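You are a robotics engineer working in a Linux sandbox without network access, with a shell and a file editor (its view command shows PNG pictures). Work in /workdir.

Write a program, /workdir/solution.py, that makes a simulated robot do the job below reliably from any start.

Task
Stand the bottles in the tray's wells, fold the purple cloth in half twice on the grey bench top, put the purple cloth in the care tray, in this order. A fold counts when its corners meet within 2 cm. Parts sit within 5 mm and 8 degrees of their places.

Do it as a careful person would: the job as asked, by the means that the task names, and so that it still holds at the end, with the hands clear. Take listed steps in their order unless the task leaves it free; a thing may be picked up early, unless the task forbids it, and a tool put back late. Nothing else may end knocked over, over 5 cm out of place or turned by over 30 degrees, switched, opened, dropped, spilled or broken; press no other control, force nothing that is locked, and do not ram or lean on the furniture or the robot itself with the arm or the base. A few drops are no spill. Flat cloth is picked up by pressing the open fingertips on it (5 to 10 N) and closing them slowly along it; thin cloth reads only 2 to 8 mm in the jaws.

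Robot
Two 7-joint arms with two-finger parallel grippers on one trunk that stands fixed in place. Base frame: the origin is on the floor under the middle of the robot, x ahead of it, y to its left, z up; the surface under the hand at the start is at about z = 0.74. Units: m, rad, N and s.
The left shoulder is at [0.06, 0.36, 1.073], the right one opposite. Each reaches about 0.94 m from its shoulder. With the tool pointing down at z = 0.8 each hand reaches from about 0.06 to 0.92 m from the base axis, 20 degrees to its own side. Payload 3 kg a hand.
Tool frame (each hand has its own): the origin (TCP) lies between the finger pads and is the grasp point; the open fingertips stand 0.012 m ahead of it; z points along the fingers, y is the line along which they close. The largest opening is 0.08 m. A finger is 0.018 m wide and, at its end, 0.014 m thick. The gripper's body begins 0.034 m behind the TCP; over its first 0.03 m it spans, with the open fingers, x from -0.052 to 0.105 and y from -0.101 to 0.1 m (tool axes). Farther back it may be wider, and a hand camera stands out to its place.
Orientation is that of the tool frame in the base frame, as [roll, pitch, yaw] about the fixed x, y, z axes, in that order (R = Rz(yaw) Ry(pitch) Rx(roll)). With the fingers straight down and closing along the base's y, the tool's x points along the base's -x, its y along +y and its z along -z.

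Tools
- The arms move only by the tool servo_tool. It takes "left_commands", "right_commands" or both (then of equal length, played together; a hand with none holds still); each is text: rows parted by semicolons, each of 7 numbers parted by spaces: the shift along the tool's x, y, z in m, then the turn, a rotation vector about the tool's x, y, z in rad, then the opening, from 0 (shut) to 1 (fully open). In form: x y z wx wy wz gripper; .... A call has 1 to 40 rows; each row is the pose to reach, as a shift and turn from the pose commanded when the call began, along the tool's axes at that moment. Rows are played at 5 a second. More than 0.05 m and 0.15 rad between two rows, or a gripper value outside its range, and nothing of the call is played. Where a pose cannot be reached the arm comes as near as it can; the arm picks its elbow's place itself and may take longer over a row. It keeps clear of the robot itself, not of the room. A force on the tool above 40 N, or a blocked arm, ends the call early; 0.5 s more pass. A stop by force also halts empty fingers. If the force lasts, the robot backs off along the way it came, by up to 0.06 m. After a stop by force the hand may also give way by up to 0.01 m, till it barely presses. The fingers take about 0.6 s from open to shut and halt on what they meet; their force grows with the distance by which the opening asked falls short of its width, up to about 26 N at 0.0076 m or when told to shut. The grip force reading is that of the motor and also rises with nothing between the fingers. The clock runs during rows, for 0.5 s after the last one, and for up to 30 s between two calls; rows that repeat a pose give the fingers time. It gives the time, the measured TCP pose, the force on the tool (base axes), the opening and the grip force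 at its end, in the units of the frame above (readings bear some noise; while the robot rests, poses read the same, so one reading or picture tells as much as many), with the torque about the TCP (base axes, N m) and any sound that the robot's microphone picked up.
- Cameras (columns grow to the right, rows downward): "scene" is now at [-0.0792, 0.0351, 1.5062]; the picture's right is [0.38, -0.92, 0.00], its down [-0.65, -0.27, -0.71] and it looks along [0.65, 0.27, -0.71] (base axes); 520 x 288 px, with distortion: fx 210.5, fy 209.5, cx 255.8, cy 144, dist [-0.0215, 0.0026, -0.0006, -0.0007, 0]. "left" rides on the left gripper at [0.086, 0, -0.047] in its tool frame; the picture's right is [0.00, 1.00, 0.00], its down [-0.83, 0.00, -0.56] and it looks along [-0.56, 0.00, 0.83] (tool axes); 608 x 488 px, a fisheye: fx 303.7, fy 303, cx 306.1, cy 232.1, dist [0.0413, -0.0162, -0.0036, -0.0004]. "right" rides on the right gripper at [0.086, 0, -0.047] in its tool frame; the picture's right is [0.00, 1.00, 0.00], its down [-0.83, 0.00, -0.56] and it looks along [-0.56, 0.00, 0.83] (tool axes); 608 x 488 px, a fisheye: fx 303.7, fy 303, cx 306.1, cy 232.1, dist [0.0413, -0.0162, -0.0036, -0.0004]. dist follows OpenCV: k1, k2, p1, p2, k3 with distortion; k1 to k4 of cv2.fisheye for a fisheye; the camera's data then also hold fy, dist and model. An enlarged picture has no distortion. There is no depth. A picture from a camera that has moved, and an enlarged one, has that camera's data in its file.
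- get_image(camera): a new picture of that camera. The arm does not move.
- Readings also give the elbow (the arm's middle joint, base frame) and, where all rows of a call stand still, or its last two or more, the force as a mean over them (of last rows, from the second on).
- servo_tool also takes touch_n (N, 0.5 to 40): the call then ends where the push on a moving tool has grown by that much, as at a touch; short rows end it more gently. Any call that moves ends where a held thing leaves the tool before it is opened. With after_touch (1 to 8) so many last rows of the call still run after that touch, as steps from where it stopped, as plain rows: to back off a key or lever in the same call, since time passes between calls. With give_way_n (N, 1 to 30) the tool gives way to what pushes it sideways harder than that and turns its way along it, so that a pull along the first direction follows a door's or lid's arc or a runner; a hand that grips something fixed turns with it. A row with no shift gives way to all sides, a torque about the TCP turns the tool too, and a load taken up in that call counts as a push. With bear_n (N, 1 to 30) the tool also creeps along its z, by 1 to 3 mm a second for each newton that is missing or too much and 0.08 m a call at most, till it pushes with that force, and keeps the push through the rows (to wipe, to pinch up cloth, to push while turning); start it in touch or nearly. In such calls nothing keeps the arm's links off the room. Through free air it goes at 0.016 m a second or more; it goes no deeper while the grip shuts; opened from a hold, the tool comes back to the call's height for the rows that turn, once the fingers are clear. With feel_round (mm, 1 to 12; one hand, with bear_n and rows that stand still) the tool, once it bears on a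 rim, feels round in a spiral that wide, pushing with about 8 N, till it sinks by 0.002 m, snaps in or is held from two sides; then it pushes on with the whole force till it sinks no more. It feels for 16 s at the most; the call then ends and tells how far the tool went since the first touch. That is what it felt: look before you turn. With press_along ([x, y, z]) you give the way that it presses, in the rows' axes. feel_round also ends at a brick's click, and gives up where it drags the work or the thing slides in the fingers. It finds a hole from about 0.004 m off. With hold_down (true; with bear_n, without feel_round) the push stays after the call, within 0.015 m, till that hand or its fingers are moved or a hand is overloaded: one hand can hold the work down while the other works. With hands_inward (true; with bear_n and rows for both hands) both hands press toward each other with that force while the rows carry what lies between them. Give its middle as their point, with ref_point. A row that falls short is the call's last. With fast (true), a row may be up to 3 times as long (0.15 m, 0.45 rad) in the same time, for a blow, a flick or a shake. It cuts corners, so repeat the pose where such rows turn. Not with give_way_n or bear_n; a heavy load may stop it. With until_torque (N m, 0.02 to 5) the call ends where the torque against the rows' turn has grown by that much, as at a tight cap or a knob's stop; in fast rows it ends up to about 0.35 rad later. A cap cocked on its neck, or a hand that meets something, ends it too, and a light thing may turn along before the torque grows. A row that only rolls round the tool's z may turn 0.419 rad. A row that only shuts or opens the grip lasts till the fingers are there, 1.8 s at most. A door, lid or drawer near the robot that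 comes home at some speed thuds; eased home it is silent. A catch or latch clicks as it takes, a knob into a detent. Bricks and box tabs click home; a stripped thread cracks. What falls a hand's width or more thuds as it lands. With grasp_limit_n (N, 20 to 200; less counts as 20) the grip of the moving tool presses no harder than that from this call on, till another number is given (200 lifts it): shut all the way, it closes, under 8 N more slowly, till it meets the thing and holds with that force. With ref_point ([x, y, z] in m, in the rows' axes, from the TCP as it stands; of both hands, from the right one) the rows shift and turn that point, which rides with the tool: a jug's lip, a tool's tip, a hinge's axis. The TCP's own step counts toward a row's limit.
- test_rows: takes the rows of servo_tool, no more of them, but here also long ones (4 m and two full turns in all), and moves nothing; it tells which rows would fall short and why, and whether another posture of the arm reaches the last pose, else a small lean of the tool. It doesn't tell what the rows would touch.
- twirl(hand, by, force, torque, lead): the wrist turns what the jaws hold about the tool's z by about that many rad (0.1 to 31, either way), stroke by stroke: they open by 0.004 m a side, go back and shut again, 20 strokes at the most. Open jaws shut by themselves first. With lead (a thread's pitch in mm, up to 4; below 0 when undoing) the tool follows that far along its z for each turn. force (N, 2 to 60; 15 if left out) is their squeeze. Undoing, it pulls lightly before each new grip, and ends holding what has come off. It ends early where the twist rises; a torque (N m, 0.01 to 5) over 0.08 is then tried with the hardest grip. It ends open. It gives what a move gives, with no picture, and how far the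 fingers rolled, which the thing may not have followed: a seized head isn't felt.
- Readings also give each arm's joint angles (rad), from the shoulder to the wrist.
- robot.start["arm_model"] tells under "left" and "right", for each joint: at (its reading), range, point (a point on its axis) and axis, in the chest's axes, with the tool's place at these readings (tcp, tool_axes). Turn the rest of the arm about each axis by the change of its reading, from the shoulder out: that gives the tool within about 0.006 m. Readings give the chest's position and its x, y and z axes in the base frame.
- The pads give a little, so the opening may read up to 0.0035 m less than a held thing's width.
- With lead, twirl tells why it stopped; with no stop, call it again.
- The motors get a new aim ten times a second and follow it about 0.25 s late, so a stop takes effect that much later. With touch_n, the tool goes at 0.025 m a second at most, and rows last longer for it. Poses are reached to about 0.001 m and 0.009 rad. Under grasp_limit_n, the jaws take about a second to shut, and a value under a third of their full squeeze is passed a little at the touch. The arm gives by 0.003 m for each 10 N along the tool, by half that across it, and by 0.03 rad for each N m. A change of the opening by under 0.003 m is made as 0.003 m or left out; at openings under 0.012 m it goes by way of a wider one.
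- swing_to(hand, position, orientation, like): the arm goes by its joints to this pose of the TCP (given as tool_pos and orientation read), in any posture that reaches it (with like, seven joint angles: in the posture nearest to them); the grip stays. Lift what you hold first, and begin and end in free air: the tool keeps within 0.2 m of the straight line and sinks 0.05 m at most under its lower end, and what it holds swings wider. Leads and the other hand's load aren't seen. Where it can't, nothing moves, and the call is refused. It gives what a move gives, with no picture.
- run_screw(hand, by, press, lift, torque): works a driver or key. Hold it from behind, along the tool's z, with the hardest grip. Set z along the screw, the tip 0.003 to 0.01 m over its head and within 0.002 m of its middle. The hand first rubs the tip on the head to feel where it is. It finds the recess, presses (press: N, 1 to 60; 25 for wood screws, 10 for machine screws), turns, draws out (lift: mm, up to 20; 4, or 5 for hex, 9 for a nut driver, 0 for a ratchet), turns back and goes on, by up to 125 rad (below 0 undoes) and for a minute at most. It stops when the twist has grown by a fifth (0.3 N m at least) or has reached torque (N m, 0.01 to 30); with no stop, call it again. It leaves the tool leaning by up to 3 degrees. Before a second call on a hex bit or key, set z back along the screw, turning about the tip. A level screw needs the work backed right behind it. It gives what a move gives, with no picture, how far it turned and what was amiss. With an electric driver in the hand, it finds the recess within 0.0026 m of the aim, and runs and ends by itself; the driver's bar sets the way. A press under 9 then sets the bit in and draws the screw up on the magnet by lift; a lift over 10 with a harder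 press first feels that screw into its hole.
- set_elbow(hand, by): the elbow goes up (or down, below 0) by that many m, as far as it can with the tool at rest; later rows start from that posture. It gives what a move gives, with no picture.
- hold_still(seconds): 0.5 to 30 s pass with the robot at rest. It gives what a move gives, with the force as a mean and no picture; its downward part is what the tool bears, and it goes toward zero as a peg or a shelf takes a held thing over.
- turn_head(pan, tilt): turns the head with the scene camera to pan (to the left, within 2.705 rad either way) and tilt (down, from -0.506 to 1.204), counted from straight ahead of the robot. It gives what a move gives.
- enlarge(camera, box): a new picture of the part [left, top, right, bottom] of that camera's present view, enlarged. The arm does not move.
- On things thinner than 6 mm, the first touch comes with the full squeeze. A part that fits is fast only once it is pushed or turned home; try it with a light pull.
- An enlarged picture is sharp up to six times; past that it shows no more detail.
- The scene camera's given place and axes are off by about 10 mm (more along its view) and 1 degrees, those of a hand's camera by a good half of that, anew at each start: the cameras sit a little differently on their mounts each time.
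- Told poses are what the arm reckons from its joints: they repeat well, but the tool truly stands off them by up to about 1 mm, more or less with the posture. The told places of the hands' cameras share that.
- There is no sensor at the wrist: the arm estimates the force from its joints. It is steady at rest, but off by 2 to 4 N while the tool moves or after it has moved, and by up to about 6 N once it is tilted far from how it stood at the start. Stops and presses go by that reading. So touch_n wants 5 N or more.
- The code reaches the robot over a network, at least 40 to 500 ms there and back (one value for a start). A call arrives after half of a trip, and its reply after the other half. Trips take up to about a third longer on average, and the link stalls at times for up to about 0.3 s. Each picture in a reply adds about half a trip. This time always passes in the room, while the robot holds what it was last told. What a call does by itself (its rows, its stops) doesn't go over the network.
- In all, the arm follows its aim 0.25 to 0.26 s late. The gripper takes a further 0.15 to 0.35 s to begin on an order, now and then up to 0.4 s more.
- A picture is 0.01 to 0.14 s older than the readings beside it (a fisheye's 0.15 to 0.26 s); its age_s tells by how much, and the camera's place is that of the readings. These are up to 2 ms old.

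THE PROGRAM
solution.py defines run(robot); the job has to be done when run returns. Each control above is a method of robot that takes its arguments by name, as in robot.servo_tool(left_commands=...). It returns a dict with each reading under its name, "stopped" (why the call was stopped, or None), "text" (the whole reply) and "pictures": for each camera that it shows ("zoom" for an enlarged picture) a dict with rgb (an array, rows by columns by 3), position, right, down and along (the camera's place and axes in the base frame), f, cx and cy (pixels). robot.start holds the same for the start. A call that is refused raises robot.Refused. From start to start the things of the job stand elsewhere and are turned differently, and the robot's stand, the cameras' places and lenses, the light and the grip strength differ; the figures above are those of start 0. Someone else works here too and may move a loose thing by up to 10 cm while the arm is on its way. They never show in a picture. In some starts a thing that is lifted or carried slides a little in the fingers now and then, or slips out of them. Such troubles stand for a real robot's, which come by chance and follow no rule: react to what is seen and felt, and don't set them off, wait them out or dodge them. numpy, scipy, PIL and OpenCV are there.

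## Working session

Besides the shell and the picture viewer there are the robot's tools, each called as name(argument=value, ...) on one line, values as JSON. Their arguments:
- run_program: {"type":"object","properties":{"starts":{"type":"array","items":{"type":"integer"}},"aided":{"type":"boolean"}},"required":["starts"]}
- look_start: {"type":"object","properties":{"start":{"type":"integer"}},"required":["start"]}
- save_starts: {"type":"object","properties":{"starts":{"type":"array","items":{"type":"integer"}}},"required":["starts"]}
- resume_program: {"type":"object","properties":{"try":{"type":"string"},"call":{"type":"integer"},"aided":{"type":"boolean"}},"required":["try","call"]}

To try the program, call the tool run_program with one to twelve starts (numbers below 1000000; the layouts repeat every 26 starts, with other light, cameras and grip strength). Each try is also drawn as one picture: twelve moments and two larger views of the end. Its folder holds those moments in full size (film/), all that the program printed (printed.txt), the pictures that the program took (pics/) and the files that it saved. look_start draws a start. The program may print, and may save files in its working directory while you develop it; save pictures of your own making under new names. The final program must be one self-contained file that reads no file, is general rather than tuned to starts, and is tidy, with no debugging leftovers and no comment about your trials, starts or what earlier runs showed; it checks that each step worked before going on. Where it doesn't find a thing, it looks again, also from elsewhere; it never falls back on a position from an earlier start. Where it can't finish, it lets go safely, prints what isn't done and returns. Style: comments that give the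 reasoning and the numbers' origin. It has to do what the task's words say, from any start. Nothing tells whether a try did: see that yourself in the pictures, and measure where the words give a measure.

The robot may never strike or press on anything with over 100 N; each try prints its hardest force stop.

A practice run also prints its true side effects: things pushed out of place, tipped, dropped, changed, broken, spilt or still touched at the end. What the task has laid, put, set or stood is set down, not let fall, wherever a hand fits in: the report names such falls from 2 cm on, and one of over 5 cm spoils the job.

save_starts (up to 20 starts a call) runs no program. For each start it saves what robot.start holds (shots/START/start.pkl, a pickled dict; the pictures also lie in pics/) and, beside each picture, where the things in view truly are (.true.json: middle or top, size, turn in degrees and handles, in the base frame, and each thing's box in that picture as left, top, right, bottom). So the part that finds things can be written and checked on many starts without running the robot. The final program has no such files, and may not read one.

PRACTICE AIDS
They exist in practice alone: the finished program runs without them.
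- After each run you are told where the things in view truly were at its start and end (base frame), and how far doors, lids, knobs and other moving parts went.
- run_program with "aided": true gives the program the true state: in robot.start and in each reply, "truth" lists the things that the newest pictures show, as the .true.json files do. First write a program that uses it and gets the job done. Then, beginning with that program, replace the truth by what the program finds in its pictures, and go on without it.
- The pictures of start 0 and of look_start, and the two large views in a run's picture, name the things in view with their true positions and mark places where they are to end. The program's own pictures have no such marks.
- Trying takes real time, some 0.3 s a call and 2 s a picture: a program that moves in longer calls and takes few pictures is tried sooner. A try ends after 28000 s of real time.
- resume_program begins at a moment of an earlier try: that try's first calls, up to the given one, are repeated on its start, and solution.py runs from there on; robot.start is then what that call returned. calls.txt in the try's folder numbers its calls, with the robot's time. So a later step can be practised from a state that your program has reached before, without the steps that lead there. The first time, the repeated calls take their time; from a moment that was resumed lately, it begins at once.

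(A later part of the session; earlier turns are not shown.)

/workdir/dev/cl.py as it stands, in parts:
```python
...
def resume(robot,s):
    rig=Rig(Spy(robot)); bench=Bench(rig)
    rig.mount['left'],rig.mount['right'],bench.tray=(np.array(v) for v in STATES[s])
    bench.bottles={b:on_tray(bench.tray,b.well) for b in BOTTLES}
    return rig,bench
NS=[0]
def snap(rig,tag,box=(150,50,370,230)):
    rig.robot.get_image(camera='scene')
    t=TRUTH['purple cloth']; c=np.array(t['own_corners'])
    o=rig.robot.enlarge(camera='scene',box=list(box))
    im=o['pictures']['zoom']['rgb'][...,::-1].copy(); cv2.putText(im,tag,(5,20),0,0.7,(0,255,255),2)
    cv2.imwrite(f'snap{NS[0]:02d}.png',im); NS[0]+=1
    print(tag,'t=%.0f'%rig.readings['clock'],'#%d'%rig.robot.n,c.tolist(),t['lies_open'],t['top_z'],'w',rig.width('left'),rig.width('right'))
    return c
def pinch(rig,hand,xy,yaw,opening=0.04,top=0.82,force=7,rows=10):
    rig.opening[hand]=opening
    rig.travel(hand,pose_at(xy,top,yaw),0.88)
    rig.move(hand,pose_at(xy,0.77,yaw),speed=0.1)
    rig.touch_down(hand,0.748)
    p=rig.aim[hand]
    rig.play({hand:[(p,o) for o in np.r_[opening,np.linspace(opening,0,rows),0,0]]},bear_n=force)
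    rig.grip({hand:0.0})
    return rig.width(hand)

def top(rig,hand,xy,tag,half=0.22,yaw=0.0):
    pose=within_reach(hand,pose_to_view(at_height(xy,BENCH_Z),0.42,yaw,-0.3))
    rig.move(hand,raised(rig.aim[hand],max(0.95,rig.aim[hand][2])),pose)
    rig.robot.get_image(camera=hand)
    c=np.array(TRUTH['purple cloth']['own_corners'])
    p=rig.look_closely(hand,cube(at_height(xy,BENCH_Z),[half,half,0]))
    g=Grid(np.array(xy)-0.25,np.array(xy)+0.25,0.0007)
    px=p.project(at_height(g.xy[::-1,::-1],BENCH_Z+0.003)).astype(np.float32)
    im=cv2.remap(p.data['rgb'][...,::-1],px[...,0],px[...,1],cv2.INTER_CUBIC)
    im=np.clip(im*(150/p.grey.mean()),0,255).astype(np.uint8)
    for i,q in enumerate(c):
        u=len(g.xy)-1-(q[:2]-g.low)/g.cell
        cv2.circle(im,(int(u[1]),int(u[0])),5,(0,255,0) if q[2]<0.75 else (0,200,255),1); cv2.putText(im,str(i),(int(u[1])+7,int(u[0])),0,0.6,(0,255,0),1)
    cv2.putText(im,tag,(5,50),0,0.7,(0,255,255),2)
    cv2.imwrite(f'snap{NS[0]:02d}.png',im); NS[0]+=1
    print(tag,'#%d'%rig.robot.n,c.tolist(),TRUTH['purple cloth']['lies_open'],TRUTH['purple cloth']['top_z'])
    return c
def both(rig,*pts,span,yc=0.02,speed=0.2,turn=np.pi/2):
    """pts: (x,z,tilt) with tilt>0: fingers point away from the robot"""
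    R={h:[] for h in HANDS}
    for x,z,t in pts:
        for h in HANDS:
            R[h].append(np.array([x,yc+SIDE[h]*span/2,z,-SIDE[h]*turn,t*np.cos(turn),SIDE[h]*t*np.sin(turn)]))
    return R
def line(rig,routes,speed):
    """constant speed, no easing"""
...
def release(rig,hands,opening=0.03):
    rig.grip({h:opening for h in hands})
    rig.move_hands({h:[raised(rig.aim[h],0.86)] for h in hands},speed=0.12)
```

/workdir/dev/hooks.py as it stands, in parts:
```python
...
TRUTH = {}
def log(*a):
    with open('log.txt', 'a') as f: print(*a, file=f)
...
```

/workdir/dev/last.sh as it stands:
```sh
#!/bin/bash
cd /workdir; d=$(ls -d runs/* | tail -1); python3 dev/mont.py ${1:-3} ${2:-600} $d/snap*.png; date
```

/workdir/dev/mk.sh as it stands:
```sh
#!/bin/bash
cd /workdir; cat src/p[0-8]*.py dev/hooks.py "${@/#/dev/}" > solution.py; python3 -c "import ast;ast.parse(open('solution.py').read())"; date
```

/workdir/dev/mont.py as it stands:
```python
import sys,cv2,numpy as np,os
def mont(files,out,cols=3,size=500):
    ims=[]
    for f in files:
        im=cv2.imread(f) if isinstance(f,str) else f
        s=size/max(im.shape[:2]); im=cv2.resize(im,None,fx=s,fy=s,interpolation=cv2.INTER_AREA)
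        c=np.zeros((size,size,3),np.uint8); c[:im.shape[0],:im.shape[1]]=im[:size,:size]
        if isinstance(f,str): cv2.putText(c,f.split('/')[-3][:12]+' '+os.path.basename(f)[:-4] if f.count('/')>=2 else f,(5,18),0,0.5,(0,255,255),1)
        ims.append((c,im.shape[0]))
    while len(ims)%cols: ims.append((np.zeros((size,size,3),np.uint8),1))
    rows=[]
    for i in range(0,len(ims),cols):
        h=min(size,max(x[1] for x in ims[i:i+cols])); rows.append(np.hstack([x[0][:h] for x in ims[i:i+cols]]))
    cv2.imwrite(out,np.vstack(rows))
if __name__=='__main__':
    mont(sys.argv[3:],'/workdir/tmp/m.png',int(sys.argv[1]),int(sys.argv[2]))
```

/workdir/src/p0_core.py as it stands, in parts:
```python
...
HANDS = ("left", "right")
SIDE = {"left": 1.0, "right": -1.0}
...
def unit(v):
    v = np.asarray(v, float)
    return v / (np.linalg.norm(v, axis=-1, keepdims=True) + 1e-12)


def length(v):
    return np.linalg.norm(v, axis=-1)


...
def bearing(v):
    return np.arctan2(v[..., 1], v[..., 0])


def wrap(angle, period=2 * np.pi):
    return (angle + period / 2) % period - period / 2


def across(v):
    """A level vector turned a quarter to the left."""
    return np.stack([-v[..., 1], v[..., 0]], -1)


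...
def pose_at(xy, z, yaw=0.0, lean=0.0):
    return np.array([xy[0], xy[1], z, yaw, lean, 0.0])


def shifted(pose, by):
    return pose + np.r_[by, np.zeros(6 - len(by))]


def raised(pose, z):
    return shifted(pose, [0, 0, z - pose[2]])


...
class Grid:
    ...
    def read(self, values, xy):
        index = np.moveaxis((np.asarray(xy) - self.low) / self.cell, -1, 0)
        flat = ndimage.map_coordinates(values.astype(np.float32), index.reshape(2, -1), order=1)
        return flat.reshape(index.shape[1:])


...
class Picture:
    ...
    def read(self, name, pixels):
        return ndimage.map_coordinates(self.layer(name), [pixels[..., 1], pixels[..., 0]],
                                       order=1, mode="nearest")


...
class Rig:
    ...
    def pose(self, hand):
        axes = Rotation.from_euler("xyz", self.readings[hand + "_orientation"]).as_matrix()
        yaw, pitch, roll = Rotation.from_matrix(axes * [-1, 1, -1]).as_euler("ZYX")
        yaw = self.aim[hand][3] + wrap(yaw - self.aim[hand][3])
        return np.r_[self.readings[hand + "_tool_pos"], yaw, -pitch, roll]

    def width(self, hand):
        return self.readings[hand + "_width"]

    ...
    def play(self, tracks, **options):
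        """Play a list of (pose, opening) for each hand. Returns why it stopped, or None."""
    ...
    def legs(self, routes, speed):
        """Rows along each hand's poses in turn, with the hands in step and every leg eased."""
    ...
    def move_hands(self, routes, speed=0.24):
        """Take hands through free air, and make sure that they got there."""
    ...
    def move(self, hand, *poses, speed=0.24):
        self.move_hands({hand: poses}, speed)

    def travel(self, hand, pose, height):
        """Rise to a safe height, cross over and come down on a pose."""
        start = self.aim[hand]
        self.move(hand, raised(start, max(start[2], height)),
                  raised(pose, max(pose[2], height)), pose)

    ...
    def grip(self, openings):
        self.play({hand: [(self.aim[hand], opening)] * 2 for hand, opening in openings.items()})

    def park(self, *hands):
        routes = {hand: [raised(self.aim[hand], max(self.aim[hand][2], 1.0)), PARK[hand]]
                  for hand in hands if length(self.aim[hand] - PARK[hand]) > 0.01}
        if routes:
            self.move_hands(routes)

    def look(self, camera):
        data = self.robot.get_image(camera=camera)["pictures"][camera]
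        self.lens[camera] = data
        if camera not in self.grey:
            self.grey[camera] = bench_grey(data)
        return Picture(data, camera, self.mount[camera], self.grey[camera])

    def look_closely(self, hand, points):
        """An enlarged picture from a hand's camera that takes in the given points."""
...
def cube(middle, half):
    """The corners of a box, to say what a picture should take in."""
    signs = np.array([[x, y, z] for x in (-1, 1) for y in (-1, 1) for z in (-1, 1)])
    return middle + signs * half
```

View /workdir/tmp/m.png

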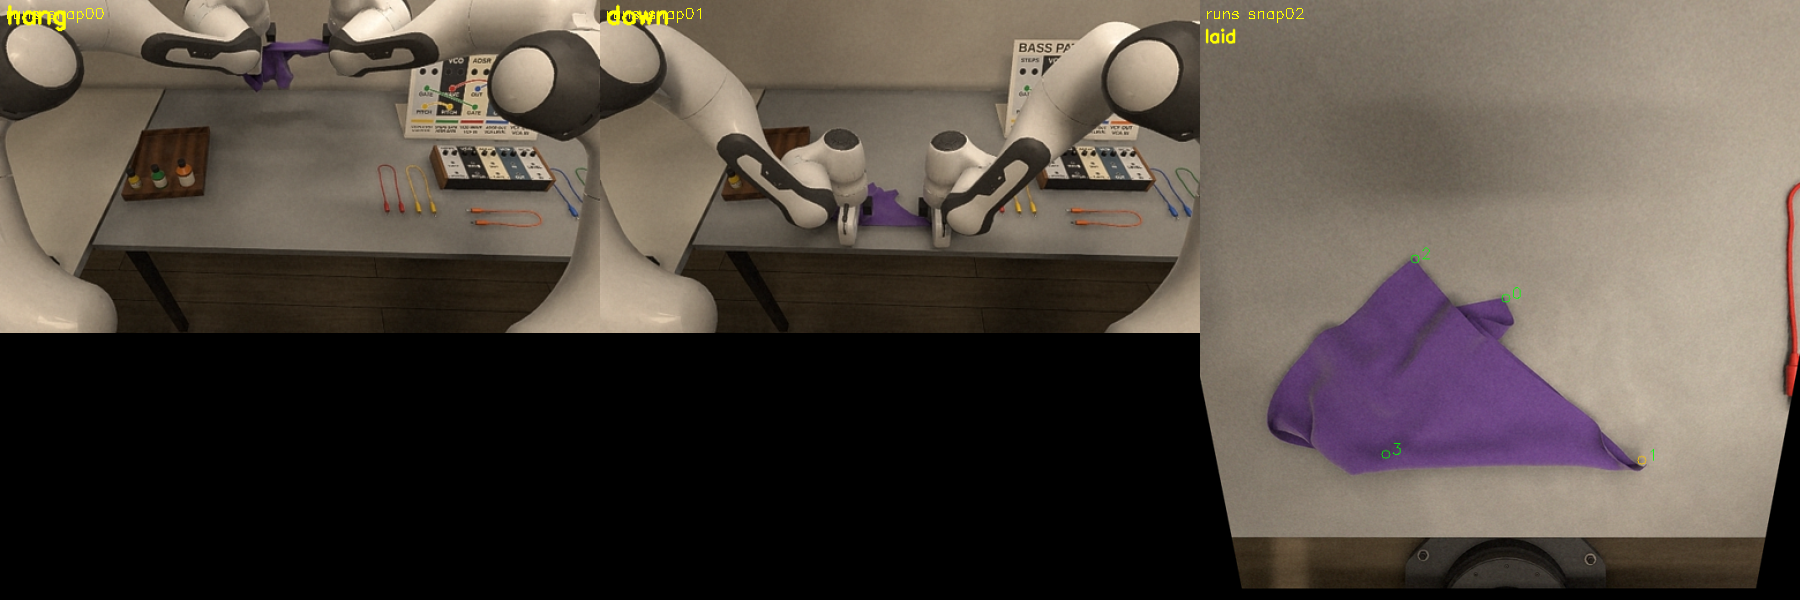

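```bash
cd /workdir && cat >> dev/cl.py <<'E'
def take_edge(rig,cl,cr,inside,inset=0.012,depth=0.016,opening=0.04,**k):
    d=unit(cl-cr); n=across(d); n=n*np.sign(n@(inside-cl))
    wl=pinch(rig,'left',cl-inset*d+depth*n,wrap(bearing(-d)+1.5)-1.5,opening=opening,**k)
    wr=pinch(rig,'right',cr+inset*d+depth*n,wrap(bearing(d)-1.5)+1.5,opening=opening,**k)
    print('widths',wl,wr)
    return length(rig.pose('left')[:2]-rig.pose('right')[:2])
def stretch(rig,most=0.42):
    s=length(rig.aim['left'][:2]-rig.aim['right'][:2])
    r=rig.play(rig.legs({h:[shifted(rig.aim[h],[0,SIDE[h]*(most-s)/2,0])] for h in HANDS},0.05),touch_n=5)
    s=length(rig.pose('left')[:2]-rig.pose('right')[:2])
    print('taut at',s,rig.readings['left_force'],rig.readings['right_force'],rig.width('left'),rig.width('right'))
    return s
E
cat > dev/e6.py <<'E'
def run(robot):
    rig,bench=resume(robot,1)
    c=snap(rig,'start')
    s=take_edge(rig,c[2,:2],c[1,:2],c[:,:2].mean(0))
    rig.move_hands({h:[raised(rig.aim[h],0.9)] for h in HANDS})
    rig.move_hands(both(rig,(0.6,1.06,0.2),span=s-0.03))
    s=stretch(rig)-0.006
    rig.move_hands(both(rig,(0.82,1.04,0.6),span=s))
    c=snap(rig,'hang')
    line(rig,both(rig,(0.52,0.775,0.0),(0.48,0.758,0.0),span=s),0.15)
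    c=snap(rig,'down')
    release(rig,HANDS); rig.park('right')
    c=top(rig,'left',[0.62,0.02],'laid')
E
dev/mk.sh cl.py e6.py
```

```text
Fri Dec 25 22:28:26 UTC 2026
```

resume_program(try="runs/014_start1", call=128, aided=true)

```text
start 1: the program ran to its end; ended at 317 s after 28 calls; force stops 2, the hardest at 40 N; side effects: none; picture: runs/015_start1/film.png
truly, at the start (base frame, m): care tray middle [0.689, 0.408, 0.755], turned 97.0 degrees; polish bottle middle [0.607, -0.142, 0.795], turned 56.0 degrees; cleaner bottle middle [0.737, -0.103, 0.789], turned 100.0 degrees; oil bottle middle [0.544, 0.225, 0.783], turned 33.0 degrees; purple cloth middle [0.702, 0.105, 0.758], its own corners [[0.623, 0.108, 0.741], [0.658, 0.025, 0.744], [0.735, 0.132, 0.77], [0.624, 0.167, 0.741]], 24% lying open; grey bench top top [0.749, -0.467, 0.74], turned -90.0 degrees; tray top [0.717, 0.412, 0.745], turned 97.0 degrees; red plug middle [0.531, -0.225, 0.746], turned -90.0 degrees; red lead middle [0.631, -0.245, 0.743]; red plug middle [0.531, -0.265, 0.746], turned -90.0 degrees; yellow plug middle [0.531, -0.31, 0.746], turned -90.0 degrees; yellow lead middle [0.63, -0.33, 0.743]; yellow plug middle [0.531, -0.35, 0.746], turned -90.0 degrees; tape tray middle [0.27, 0.624, 0.757], turned 0.0 degrees; orange plug middle [0.53, -0.461, 0.746], turned -180.0 degrees; orange plug middle [0.49, -0.461, 0.746], turned 180.0 degrees
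truly, at the end (base frame, m): care tray middle [0.689, 0.408, 0.755], turned 97.0 degrees; polish bottle middle [0.589, 0.327, 0.8], turned 49.0 degrees; cleaner bottle middle [0.579, 0.399, 0.794], turned 70.0 degrees; oil bottle middle [0.572, 0.467, 0.788], turned -8.0 degrees; purple cloth middle [0.591, 0.01, 0.742], its own corners [[0.711, -0.144, 0.743], [0.444, -0.124, 0.746], [0.47, 0.164, 0.753], [0.749, 0.137, 0.741]], 93% lying open; tray top [0.717, 0.412, 0.745], turned 97.0 degrees; orange plug middle [0.49, -0.461, 0.746], turned 180.0 degrees; orange plug middle [0.53, -0.461, 0.746], turned -180.0 degrees; yellow plug middle [0.531, -0.35, 0.746], turned -90.0 degrees; orange lead middle [0.51, -0.56, 0.743]; yellow plug middle [0.531, -0.31, 0.746], turned -90.0 degrees; red plug middle [0.531, -0.265, 0.746], turned -90.0 degrees; modular synthesizer middle [0.67, -0.535, 0.772], turned -90.0 degrees; yellow lead middle [0.63, -0.33, 0.743]; red plug middle [0.531, -0.225, 0.746], turned -90.0 degrees; red lead middle [0.631, -0.245, 0.743]
start t=256 #2 [[0.601, 0.015, 0.744], [0.466, -0.099, 0.758], [0.634, 0.09, 0.745], [0.471, 0.115, 0.742]] 0.36 0.764 w 0.0298 0.0298
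widths 0.0019 0.0019
taut at 0.2618004774632774 [0.4, -1.5, -0.3] [-1.5, 1.6, 0.6] 0.0019 0.0022
hang t=296 #18 [[0.82, -0.137, 0.807], [0.827, -0.123, 1.046], [0.827, 0.162, 1.031], [0.809, 0.136, 0.76]] 0.1 1.053 w 0.0019 0.0022
down t=301 #21 [[0.711, -0.144, 0.743], [0.49, -0.123, 0.76], [0.48, 0.164, 0.746], [0.749, 0.137, 0.741]] 0.85 0.773 w 0.0019 0.0019
laid #28 [[0.711, -0.144, 0.743], [0.444, -0.124, 0.746], [0.47, 0.164, 0.753], [0.749, 0.137, 0.741]] 0.93 0.756
```

```bash
/workdir/dev/last.sh 4 480
```

```text
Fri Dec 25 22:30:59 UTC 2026
```

View /workdir/tmp/m.png

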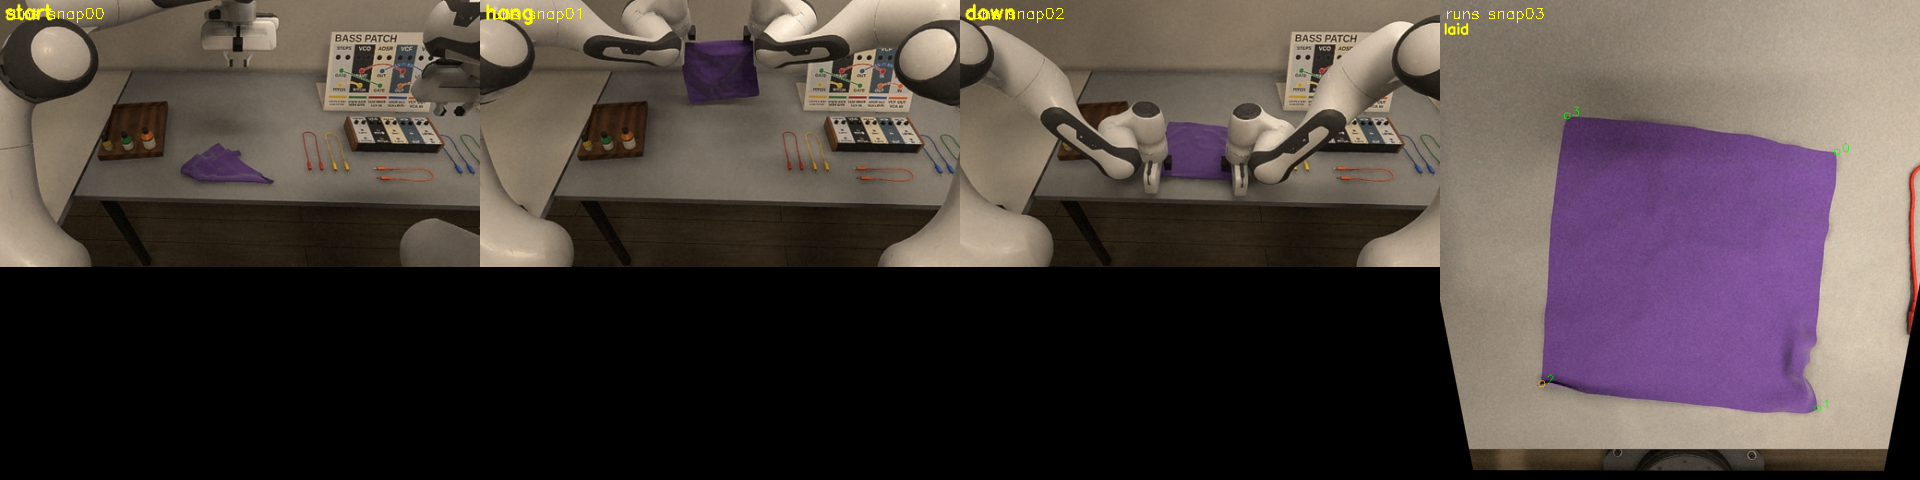

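```bash
cd /workdir && cut -c1-250 runs/015_start1/log.txt
```

```text
  #1 get_image scene
  #2 enlarge scene
  #3 t=263.4 l p=[0.6144, 0.093, 0.8205] F=[0.7, 0.0, 1.1] w=0.0398   
  #4 t=265.3 l p=[0.6145, 0.0932, 0.7702] F=[0.5, 0.1, -0.2] w=0.0398   
  #5 t=267.2 l p=[0.6143, 0.0932, 0.7539] F=[0.9, 0.8, 1.0] w=0.0398 {'touch_n': 6.0} stopped in row 3 (left hand): the force on the tool changed by as much as was asked; the c 
  #6 t=272.4 l p=[0.6151, 0.0929, 0.7537] F=[-0.1, 0.5, 7.3] w=0.0019 {'bear_n': 7}  
  #7 t=273.6 l p=[0.6151, 0.0929, 0.7537] F=[-0.2, 0.5, 7.3] w=0.0019   
  #8 t=278.3 r p=[0.4608, -0.079, 0.8197] F=[-0.2, -0.5, 1.3] w=0.0396   
  #9 t=280.1 r p=[0.4614, -0.0795, 0.7695] F=[0.5, -0.5, -0.4] w=0.0396   
  #10 t=282.0 r p=[0.4612, -0.0794, 0.7525] F=[1.4, -0.1, -0.2] w=0.0396 {'touch_n': 6.0} stopped in row 3 (right hand): the force on the tool passed its limit at 40 N (the reading 
  #11 t=284.4 r p=[0.4604, -0.0785, 0.7524] F=[0.3, -0.2, 0.0] w=0.0216 {'bear_n': 7} stopped in row 6 (right hand): the force on the tool passed its limit at 40 N (the reading 
  #12 t=286.3 r p=[0.4605, -0.0785, 0.7524] F=[0.2, -0.4, 0.1] w=0.0019   
  #13 t=288.2 l p=[0.6151, 0.0921, 0.8998] F=[0.6, 0.1, -0.3] w=0.0019   
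  #13 t=288.2 r p=[0.4608, -0.0784, 0.8999] F=[-1.1, -0.7, 0.3] w=0.0019   
  #14 t=290.7 l p=[0.6005, 0.1187, 1.0599] F=[0.5, 0.4, -0.6] w=0.0019   
  #14 t=290.7 r p=[0.6002, -0.0815, 1.0597] F=[-1.2, 0.0, 0.4] w=0.0022   
  #15 t=293.2 l p=[0.6, 0.1502, 1.0604] F=[0.4, -1.5, -0.3] w=0.0019 {'touch_n': 5} stopped in row 6 (right hand): the force on the tool changed by as much as was asked; the  
  #15 t=293.2 r p=[0.6005, -0.1116, 1.0605] F=[-1.5, 1.6, 0.6] w=0.0022 {'touch_n': 5} stopped in row 6 (right hand): the force on the tool changed by as much as was asked; the  
  #16 t=295.6 l p=[0.8201, 0.1482, 1.0393] F=[-0.1, 0.4, -1.8] w=0.0019   
  #16 t=295.6 r p=[0.8202, -0.1091, 1.0382] F=[-1.7, -0.4, 0.9] w=0.0022   
  #17 get_image scene
  #18 enlarge scene
  #19 t=300.7 l p=[0.4797, 0.1504, 0.7578] F=[1.4, 0.2, 0.2] w=0.0019   
  #19 t=300.7 r p=[0.4797, -0.1078, 0.758] F=[0.0, 0.1, 0.1] w=0.0019   
  #20 get_image scene
  #21 enlarge scene
  #22 t=303.5 l p=[0.48, 0.1501, 0.758] F=[0.0, 0.1, -0.1] w=0.03   
  #22 t=303.5 r p=[0.4802, -0.1079, 0.758] F=[-0.3, -0.1, -0.1] w=0.03   
  #23 t=305.7 l p=[0.4802, 0.1494, 0.8601] F=[-0.4, 0.8, -0.9] w=0.03   
  #23 t=305.7 r p=[0.4803, -0.1085, 0.859] F=[-0.8, -0.8, 0.7] w=0.03   
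  #24 t=310.6 r p=[0.4206, -0.4507, 1.0995] F=[0.1, -0.7, 0.0] w=0.03   
  #25 t=315.2 l p=[0.6472, 0.0206, 1.0871] F=[1.0, 1.4, 0.7] w=0.03   
  #26 get_image left
  #27 get_image left
  #28 enlarge left
```

```bash
cd /workdir && python3 - <<'E'
s=open('dev/cl.py').read()
a=s.index("def pinch("); b=s.index("def top(")
s=s[:a]+'''def press(rig,poses,opening,force=6,rows=8):
    hands=list(poses)
    rig.move_hands({h:[raised(poses[h],0.762)] for h in hands},speed=0.1)
    for h in hands:
        r=rig.play({h:[(raised(poses[h],z),opening) for z in np.arange(0.760,0.7504,-0.0015)]},touch_n=5)
        log('touch',rig.readings['text'][:400])
    r=rig.play({h:[(rig.aim[h],o) for o in np.r_[opening,np.linspace(opening,0,rows),0]] for h in hands},bear_n=force)
    if r: log('bear',rig.readings['text'][:400])
    rig.grip({h:0.0 for h in hands})
def pinch(rig,hand,xy,yaw,opening=0.04,top=0.82,**k):
    rig.opening[hand]=opening
    rig.travel(hand,pose_at(xy,top,yaw),0.88)
    press(rig,{hand:pose_at(xy,top,yaw)},opening,**k)
    return rig.width(hand)
def close(rig,hand,tag,half=0.06):
    p=rig.look_closely(hand,cube(rig.pose(hand)[:3]-[0,0,0.01],[half,half,0.02]))
    im=np.clip(p.data['rgb'][...,::-1]*(150/p.grey.mean()),0,255).astype(np.uint8); cv2.putText(im,tag+' '+hand,(5,50),0,0.7,(0,255,255),2)
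    cv2.imwrite(f'snap{NS[0]:02d}.png',im); NS[0]+=1
def corners(rig,tag):
    rig.robot.get_image(camera='scene'); c=np.array(TRUTH['purple cloth']['own_corners'])
    print(tag,'#%d'%rig.robot.n,c.tolist(),'w',rig.width('left'),rig.width('right')); return c
'''+s[b:]
open('dev/cl.py','w').write(s)
E
cat > dev/e6.py <<'E'
def run(robot):
    rig,bench=resume(robot,1)
    for h in HANDS: rig.look(h)
    c=corners(rig,'start')[:,:2]
    src={'left':c[3],'right':c[0]}; dst={'left':c[2],'right':c[1]}
    d=unit(c[3]-c[0]); n=unit(c[2]+c[1]-c[3]-c[0])
    yaw={'left':bearing(-d),'right':bearing(d)}
    op={'left':0.024,'right':0.036}
    P={h:pose_at(src[h]-SIDE[h]*0.012*d+(op[h]/2-0.004)*n,0.80,yaw[h]) for h in HANDS}
    rig.opening.update(op)
    rig.move_hands({h:[raised(rig.aim[h],0.95),raised(P[h],0.9),P[h]] for h in HANDS})
    for h in HANDS: press(rig,{h:P[h]},op[h])
    rig.move_hands({h:[raised(rig.aim[h],0.775)] for h in HANDS},speed=0.1)
    for h in HANDS: close(rig,h,'lifted')
    corners(rig,'lifted'); print(P)
    R={h:[] for h in HANDS}
    for h in HANDS:
        end=dst[h]-SIDE[h]*0.012*d-0.02*n
        for u,z,t in ((0.25,0.82,0),(0.5,0.85,0),(0.75,0.82,0),(1,0.765,0)):
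            R[h].append(pose_at(P[h][:2]+u*(end-P[h][:2]),z,yaw[h]))
    line(rig,R,0.12)
    for h in HANDS: close(rig,h,'over')
    corners(rig,'over'); print(rig.aim)
    release(rig,HANDS,0.03); rig.park('right')
    c=top(rig,'left',[0.56,0.02],'folded')
E
dev/mk.sh cl.py e6.py
```

```text
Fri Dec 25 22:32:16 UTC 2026
```

resume_program(try="runs/015_start1", call=156, aided=true)

```text
start 1: the program ran to its end; ended at 375 s after 26 calls; force stops 2, the hardest at 40 N; side effects: none; picture: runs/016_start1/film.png
truly, at the start (base frame, m): care tray middle [0.689, 0.408, 0.755], turned 97.0 degrees; polish bottle middle [0.607, -0.142, 0.795], turned 56.0 degrees; cleaner bottle middle [0.737, -0.103, 0.789], turned 100.0 degrees; oil bottle middle [0.544, 0.225, 0.783], turned 33.0 degrees; purple cloth middle [0.702, 0.105, 0.758], its own corners [[0.623, 0.108, 0.741], [0.658, 0.025, 0.744], [0.735, 0.132, 0.77], [0.624, 0.167, 0.741]], 24% lying open; grey bench top top [0.749, -0.467, 0.74], turned -90.0 degrees; tray top [0.717, 0.412, 0.745], turned 97.0 degrees; red plug middle [0.531, -0.225, 0.746], turned -90.0 degrees; red lead middle [0.631, -0.245, 0.743]; red plug middle [0.531, -0.265, 0.746], turned -90.0 degrees; yellow plug middle [0.531, -0.31, 0.746], turned -90.0 degrees; yellow lead middle [0.63, -0.33, 0.743]; yellow plug middle [0.531, -0.35, 0.746], turned -90.0 degrees; tape tray middle [0.27, 0.624, 0.757], turned 0.0 degrees; orange plug middle [0.53, -0.461, 0.746], turned -180.0 degrees; orange plug middle [0.49, -0.461, 0.746], turned 180.0 degrees
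truly, at the end (base frame, m): care tray middle [0.689, 0.408, 0.755], turned 97.0 degrees; polish bottle middle [0.589, 0.327, 0.8], turned 49.0 degrees; cleaner bottle middle [0.579, 0.399, 0.794], turned 70.0 degrees; oil bottle middle [0.572, 0.467, 0.788], turned -8.0 degrees; purple cloth middle [0.513, 0.019, 0.743], its own corners [[0.425, -0.116, 0.745], [0.432, -0.114, 0.745], [0.47, 0.167, 0.752], [0.474, 0.16, 0.765]], 49% lying open; tray top [0.717, 0.412, 0.745], turned 97.0 degrees; orange plug middle [0.49, -0.461, 0.746], turned 180.0 degrees; orange plug middle [0.53, -0.461, 0.746], turned -180.0 degrees; yellow plug middle [0.531, -0.35, 0.746], turned -90.0 degrees; orange lead middle [0.51, -0.56, 0.743]; yellow plug middle [0.531, -0.31, 0.746], turned -90.0 degrees; red plug middle [0.531, -0.265, 0.746], turned -90.0 degrees; modular synthesizer middle [0.67, -0.535, 0.772], turned -90.0 degrees; red plug middle [0.531, -0.225, 0.746], turned -90.0 degrees; yellow lead middle [0.63, -0.33, 0.743]; red lead middle [0.631, -0.245, 0.743]
start #3 [[0.711, -0.144, 0.743], [0.444, -0.124, 0.746], [0.47, 0.164, 0.753], [0.749, 0.137, 0.741]] w 0.03 0.03
lifted #16 [[0.702, -0.14, 0.749], [0.45, -0.119, 0.746], [0.484, 0.168, 0.753], [0.743, 0.136, 0.761]] w 0.0017 0.0019
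{'left': array([ 0.7394,  0.1258,  0.8   , -1.7052,  0.    ,  0.    ]), 'right': array([ 0.6987, -0.1309,  0.8   ,  1.4364,  0.    ,  0.    ])}
over #20 [[0.472, -0.123, 0.743], [0.432, -0.113, 0.747], [0.477, 0.167, 0.753], [0.491, 0.161, 0.752]] w 0.0017 0.0019
{'left': array([ 0.4883,  0.1504,  0.765 , -1.7052,  0.    ,  0.    ]), 'right': array([ 0.4655, -0.1138,  0.765 ,  1.4364,  0.    ,  0.    ])}
folded #26 [[0.425, -0.116, 0.745], [0.432, -0.114, 0.745], [0.47, 0.167, 0.752], [0.474, 0.16, 0.765]] 0.49 0.766
```

```bash
/workdir/dev/last.sh 3 560; cd /workdir;  d=$(ls -d runs/* | tail -1); grep -A1 "touch\|bear" $d/log.txt | cut -c1-260 | head -30
```

```text
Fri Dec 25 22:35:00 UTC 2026
  #6 t=328.5 l p=[0.7404, 0.1265, 0.7535] F=[1.1, 0.8, 0.4] w=0.024 {'touch_n': 5} stopped in row 7 (left hand): the force on the tool changed by as much as was asked; the c 
touch clock: 328.5
left_tool_pos: [0.7404, 0.1265, 0.7535]
--
  #7 t=333.3 l p=[0.7409, 0.1262, 0.7532] F=[0.8, 1.0, 7.1] w=0.0017 {'bear_n': 6}  
  #8 t=334.7 l p=[0.7409, 0.1262, 0.7532] F=[0.9, 0.9, 7.1] w=0.0017   
--
  #10 t=338.9 r p=[0.6989, -0.1301, 0.7537] F=[-0.8, -0.1, 1.9] w=0.036 {'touch_n': 5} stopped in row 7 (right hand): the force on the tool changed by as much as was asked; the  
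touch clock: 338.9
left_tool_pos: [0.7408, 0.1263, 0.7535]
--
  #11 t=350.4 r p=[0.6989, -0.1306, 0.7535] F=[0.3, -0.2, 4.7] w=0.0019 {'bear_n': 6}  
  #12 t=351.6 r p=[0.6989, -0.1306, 0.7535] F=[0.2, -0.2, 4.6] w=0.0019   
```

View /workdir/tmp/m.png

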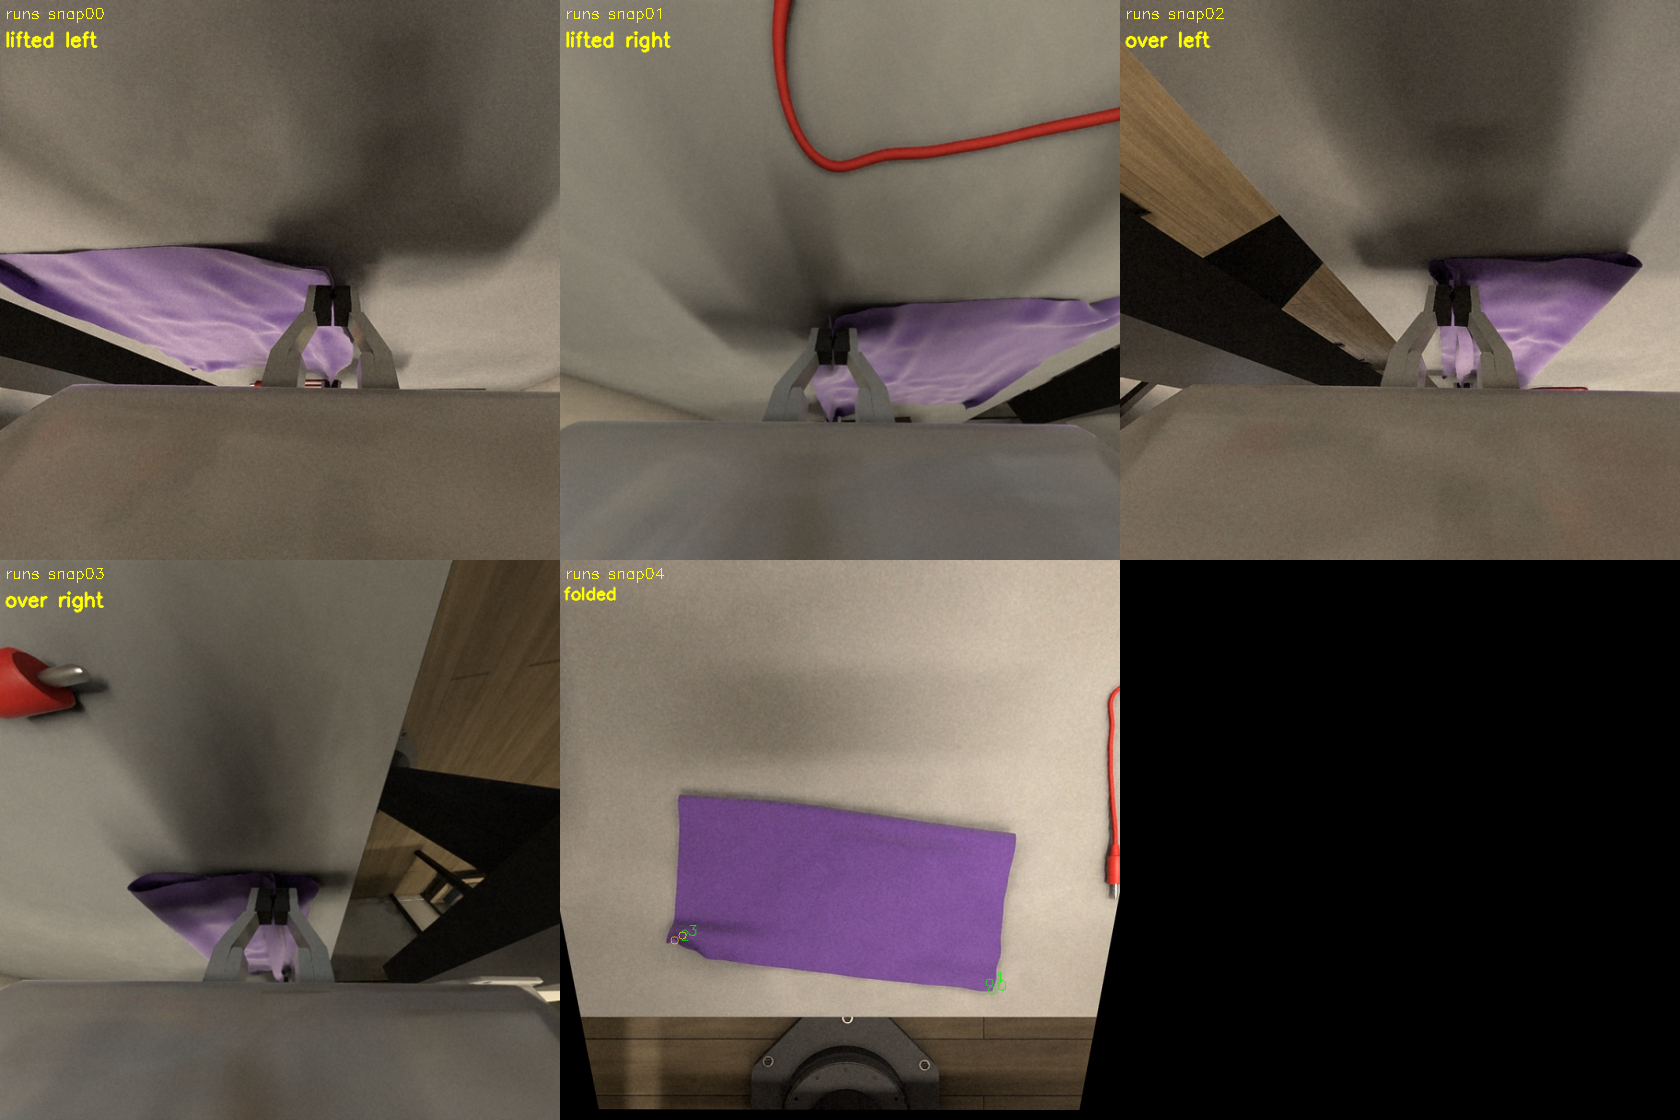

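```bash
cd /workdir && cat > dev/e6.py <<'E'
def run(robot):
    rig,bench=resume(robot,1)
    for h in HANDS: rig.look(h)
    c=corners(rig,'start')[:,:2]
    A=np.array([[0.472,0.163],[0.60,0.157]]); B=np.array([[0.428,-0.115],[0.566,-0.143]])
    a,b=A.mean(0),B.mean(0); n=unit(b-a); op=0.04
    yaw=bearing(across(n))
    h='left'
    P=pose_at(a+(op/2-0.004)*n,0.80,yaw)
    rig.opening[h]=op
    rig.travel(h,P,0.9); press(rig,{h:P},op)
    rig.move(h,raised(rig.aim[h],0.78),speed=0.1)
    close(rig,h,'lifted',0.09)
    corners(rig,'lifted'); print(P)
    end=b-0.022*n
    R={h:[pose_at(P[:2]+u*(end-P[:2]),z,yaw) for u,z in ((0.25,0.82),(0.5,0.85))]}
    line(rig,R,0.12); snap(rig,'mid')
    R={h:[pose_at(P[:2]+u*(end-P[:2]),z,yaw) for u,z in ((0.75,0.82),(1,0.77))]}
    line(rig,R,0.12)
    close(rig,h,'over',0.09)
    corners(rig,'over'); print(rig.aim)
    release(rig,[h],0.035)
    c=top(rig,'left',[0.52,-0.04],'folded',0.14)
E
dev/mk.sh cl.py e6.py
```

```text
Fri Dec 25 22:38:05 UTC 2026
```

resume_program(try="runs/016_start1", call=182, aided=true)

```text
start 1: the program ran to its end; ended at 408 s after 22 calls; force stops 0; side effects: none; picture: runs/017_start1/film.png
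truly, at the start (base frame, m): care tray middle [0.689, 0.408, 0.755], turned 97.0 degrees; polish bottle middle [0.607, -0.142, 0.795], turned 56.0 degrees; cleaner bottle middle [0.737, -0.103, 0.789], turned 100.0 degrees; oil bottle middle [0.544, 0.225, 0.783], turned 33.0 degrees; purple cloth middle [0.702, 0.105, 0.758], its own corners [[0.623, 0.108, 0.741], [0.658, 0.025, 0.744], [0.735, 0.132, 0.77], [0.624, 0.167, 0.741]], 24% lying open; grey bench top top [0.749, -0.467, 0.74], turned -90.0 degrees; tray top [0.717, 0.412, 0.745], turned 97.0 degrees; red plug middle [0.531, -0.225, 0.746], turned -90.0 degrees; red lead middle [0.631, -0.245, 0.743]; red plug middle [0.531, -0.265, 0.746], turned -90.0 degrees; yellow plug middle [0.531, -0.31, 0.746], turned -90.0 degrees; yellow lead middle [0.63, -0.33, 0.743]; yellow plug middle [0.531, -0.35, 0.746], turned -90.0 degrees; tape tray middle [0.27, 0.624, 0.757], turned 0.0 degrees; orange plug middle [0.53, -0.461, 0.746], turned -180.0 degrees; orange plug middle [0.49, -0.461, 0.746], turned 180.0 degrees
truly, at the end (base frame, m): care tray middle [0.689, 0.408, 0.755], turned 97.0 degrees; polish bottle middle [0.589, 0.327, 0.8], turned 49.0 degrees; cleaner bottle middle [0.579, 0.399, 0.794], turned 70.0 degrees; oil bottle middle [0.572, 0.467, 0.788], turned -8.0 degrees; purple cloth middle [0.502, -0.059, 0.746], its own corners [[0.424, -0.108, 0.743], [0.43, -0.106, 0.741], [0.429, -0.119, 0.75], [0.426, -0.129, 0.741]], 25% lying open; tray top [0.717, 0.412, 0.745], turned 97.0 degrees; orange plug middle [0.49, -0.461, 0.746], turned 180.0 degrees; orange plug middle [0.53, -0.461, 0.746], turned -180.0 degrees; yellow plug middle [0.531, -0.35, 0.746], turned -90.0 degrees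; orange lead middle [0.51, -0.56, 0.743]; red plug middle [0.531, -0.225, 0.746], turned -90.0 degrees; yellow plug middle [0.531, -0.31, 0.746], turned -90.0 degrees; red plug middle [0.531, -0.265, 0.746], turned -90.0 degrees; red lead middle [0.631, -0.245, 0.743]; modular synthesizer middle [0.67, -0.535, 0.772], turned -90.0 degrees; yellow lead middle [0.63, -0.33, 0.743]
start #3 [[0.425, -0.116, 0.745], [0.432, -0.114, 0.745], [0.47, 0.167, 0.752], [0.474, 0.16, 0.765]] w 0.0298 0.03
lifted #11 [[0.429, -0.104, 0.746], [0.436, -0.101, 0.746], [0.482, 0.18, 0.755], [0.472, 0.176, 0.762]] w 0.0086 0.03
[ 0.5339  0.1441  0.8    -0.1341  0.      0.    ]
mid t=396 #14 [[0.429, -0.104, 0.746], [0.436, -0.101, 0.746], [0.456, 0.052, 0.839], [0.447, 0.038, 0.835]] 0.29 0.853 w 0.0086 0.03
over #17 [[0.424, -0.108, 0.746], [0.431, -0.105, 0.745], [0.449, -0.089, 0.789], [0.431, -0.103, 0.776]] w 0.0086 0.03
{'left': array([ 0.4999, -0.1072,  0.77  , -0.1341,  0.    ,  0.    ]), 'right': array([ 0.4204, -0.4499,  1.0987, -0.0016, -0.003 ,  0.0016])}
folded #22 [[0.424, -0.108, 0.743], [0.43, -0.106, 0.741], [0.429, -0.119, 0.75], [0.426, -0.129, 0.741]] 0.25 0.771
```

```bash
/workdir/dev/last.sh 4 480
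```

```text
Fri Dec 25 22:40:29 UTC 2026
```

View /workdir/tmp/m.png

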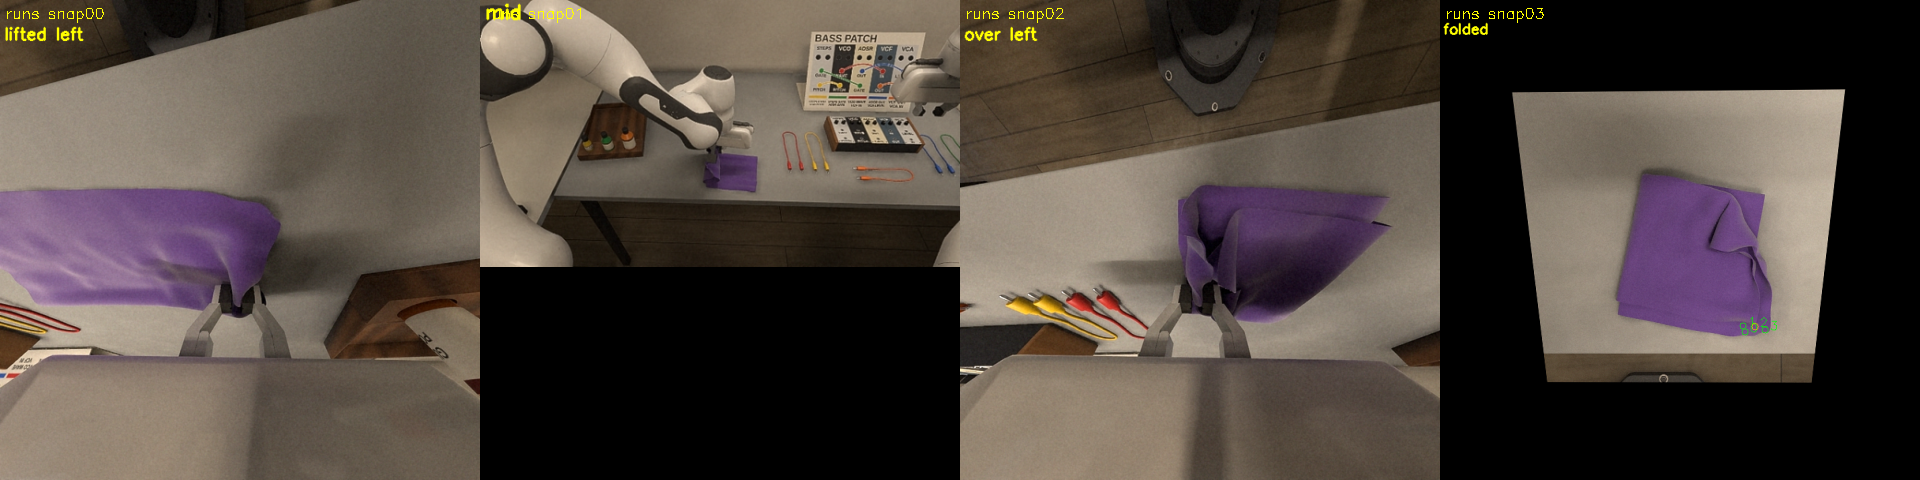

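```bash
cd /workdir && cat > dev/e6.py <<'E'
def run(robot):
    rig,bench=resume(robot,1)
    for h in HANDS: rig.look(h)
    c=corners(rig,'start')[:,:2]
    src={'right':np.array([0.472,0.163]),'left':np.array([0.60,0.157])}; dst={'right':np.array([0.428,-0.115]),'left':np.array([0.566,-0.143])}
    d=unit(src['left']-src['right']+dst['left']-dst['right']); n=unit(sum(dst.values())-sum(src.values()))
    yaw={'left':wrap(bearing(-d)+1.5)-1.5,'right':bearing(d)}
    op=0.03; lean=-0.0
    P={h:pose_at(src[h]-SIDE[h]*0.008*d+(op/2-0.004)*n,0.80,yaw[h],lean) for h in HANDS}
    rig.opening.update({h:op for h in HANDS})
    print(P)
    rig.move('left',raised(rig.aim['left'],0.95),shifted(raised(P['left'],0.85),[0.05,0.05]))
    rig.move('right',raised(P['right'],0.95)+[-0.05,-0.05,0,0,0,0],P['right'])
    rig.move('left',P['left'])
    snap(rig,'ready')
    for h in HANDS: press(rig,{h:P[h]},op)
    rig.move_hands({h:[raised(rig.aim[h],0.775)] for h in HANDS},speed=0.1)
    for h in HANDS: close(rig,h,'lifted')
    corners(rig,'lifted')
    R={h:[] for h in HANDS}
    for h in HANDS:
        end=dst[h]-SIDE[h]*0.008*d-0.026*n
        for u,z,t in ((0.25,0.82,0),(0.5,0.85,0),(0.75,0.82,0),(1,0.77,0)):
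            R[h].append(pose_at(P[h][:2]+u*(end-P[h][:2]),z,yaw[h],lean))
    line(rig,R,0.12)
    for h in HANDS: close(rig,h,'over')
    corners(rig,'over'); print(rig.aim)
    release(rig,HANDS,0.03); rig.park('right')
    c=top(rig,'left',[0.52,-0.04],'folded',0.14)
E
dev/mk.sh cl.py e6.py
```

```text
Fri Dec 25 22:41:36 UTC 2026
```

resume_program(try="runs/016_start1", call=182, aided=true)

```text
start 1: the program crashed; ended at 389 s after 5 calls; force stops 0; side effects: none; picture: runs/018_start1/film.png
truly, at the start (base frame, m): care tray middle [0.689, 0.408, 0.755], turned 97.0 degrees; polish bottle middle [0.607, -0.142, 0.795], turned 56.0 degrees; cleaner bottle middle [0.737, -0.103, 0.789], turned 100.0 degrees; oil bottle middle [0.544, 0.225, 0.783], turned 33.0 degrees; purple cloth middle [0.702, 0.105, 0.758], its own corners [[0.623, 0.108, 0.741], [0.658, 0.025, 0.744], [0.735, 0.132, 0.77], [0.624, 0.167, 0.741]], 24% lying open; grey bench top top [0.749, -0.467, 0.74], turned -90.0 degrees; tray top [0.717, 0.412, 0.745], turned 97.0 degrees; red plug middle [0.531, -0.225, 0.746], turned -90.0 degrees; red lead middle [0.631, -0.245, 0.743]; red plug middle [0.531, -0.265, 0.746], turned -90.0 degrees; yellow plug middle [0.531, -0.31, 0.746], turned -90.0 degrees; yellow lead middle [0.63, -0.33, 0.743]; yellow plug middle [0.531, -0.35, 0.746], turned -90.0 degrees; tape tray middle [0.27, 0.624, 0.757], turned 0.0 degrees; orange plug middle [0.53, -0.461, 0.746], turned -180.0 degrees; orange plug middle [0.49, -0.461, 0.746], turned 180.0 degrees
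truly, at the end (base frame, m): care tray middle [0.689, 0.408, 0.755], turned 97.0 degrees; polish bottle middle [0.589, 0.327, 0.8], turned 49.0 degrees; cleaner bottle middle [0.579, 0.399, 0.794], turned 70.0 degrees; oil bottle middle [0.572, 0.467, 0.788], turned -8.0 degrees; purple cloth middle [0.513, 0.019, 0.743], its own corners [[0.425, -0.116, 0.745], [0.432, -0.114, 0.745], [0.47, 0.167, 0.752], [0.474, 0.16, 0.765]], 49% lying open; grey bench top top [0.749, -0.467, 0.74], turned -90.0 degrees; tray top [0.717, 0.412, 0.745], turned 97.0 degrees; red plug middle [0.531, -0.225, 0.746], turned -90.0 degrees; red plug middle [0.531, -0.265, 0.746], turned -90.0 degrees; red lead middle [0.631, -0.245, 0.743]
start #3 [[0.425, -0.116, 0.745], [0.432, -0.114, 0.745], [0.47, 0.167, 0.752], [0.474, 0.16, 0.765]] w 0.0298 0.03
{'left': array([ 0.5906,  0.1471,  0.8   , -3.2687, -0.    ,  0.    ]), 'right': array([ 0.4785,  0.1511,  0.8   , -0.1271, -0.    ,  0.    ])}
Traceback (most recent call last):
  File "solution.py", line 1102, in run
    rig.move('right',raised(P['right'],0.95)+[-0.05,-0.05,0,0,0,0],P['right'])
    ~~~~~~~~^^^^^^^^^^^^^^^^^^^^^^^^^^^^^^^^^^^^^^^^^^^^^^^^^^^^^^^^^^^^^^^^^^
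  File "solution.py", line 330, in move
    self.move_hands({hand: poses}, speed)
    ~~~~~~~~~~~~~~~^^^^^^^^^^^^^^^^^^^^^^
  File "solution.py", line 327, in move_hands
    raise Setback(f"the {hand} hand fell short of its pose")
<run_path>.Setback: the right hand fell short of its pose
```

```bash
/workdir/dev/last.sh 3 520
```

```text
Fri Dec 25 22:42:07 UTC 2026[ WARN:0@0.007] global loadsave.cpp:275 findDecoder imread_('runs/018_start1/snap*.png'): can't open/read file: check file path/integrity
Traceback (most recent call last):
  File "/workdir/dev/mont.py", line 16, in <module>
    mont(sys.argv[3:],'/workdir/tmp/m.png',int(sys.argv[1]),int(sys.argv[2]))
    ~~~~^^^^^^^^^^^^^^^^^^^^^^^^^^^^^^^^^^^^^^^^^^^^^^^^^^^^^^^^^^^^^^^^^^^^^
  File "/workdir/dev/mont.py", line 6, in mont
    s=size/max(im.shape[:2]); im=cv2.resize(im,None,fx=s,fy=s,interpolation=cv2.INTER_AREA)
               ^^^^^^^^
AttributeError: 'NoneType' object has no attribute 'shape'
```

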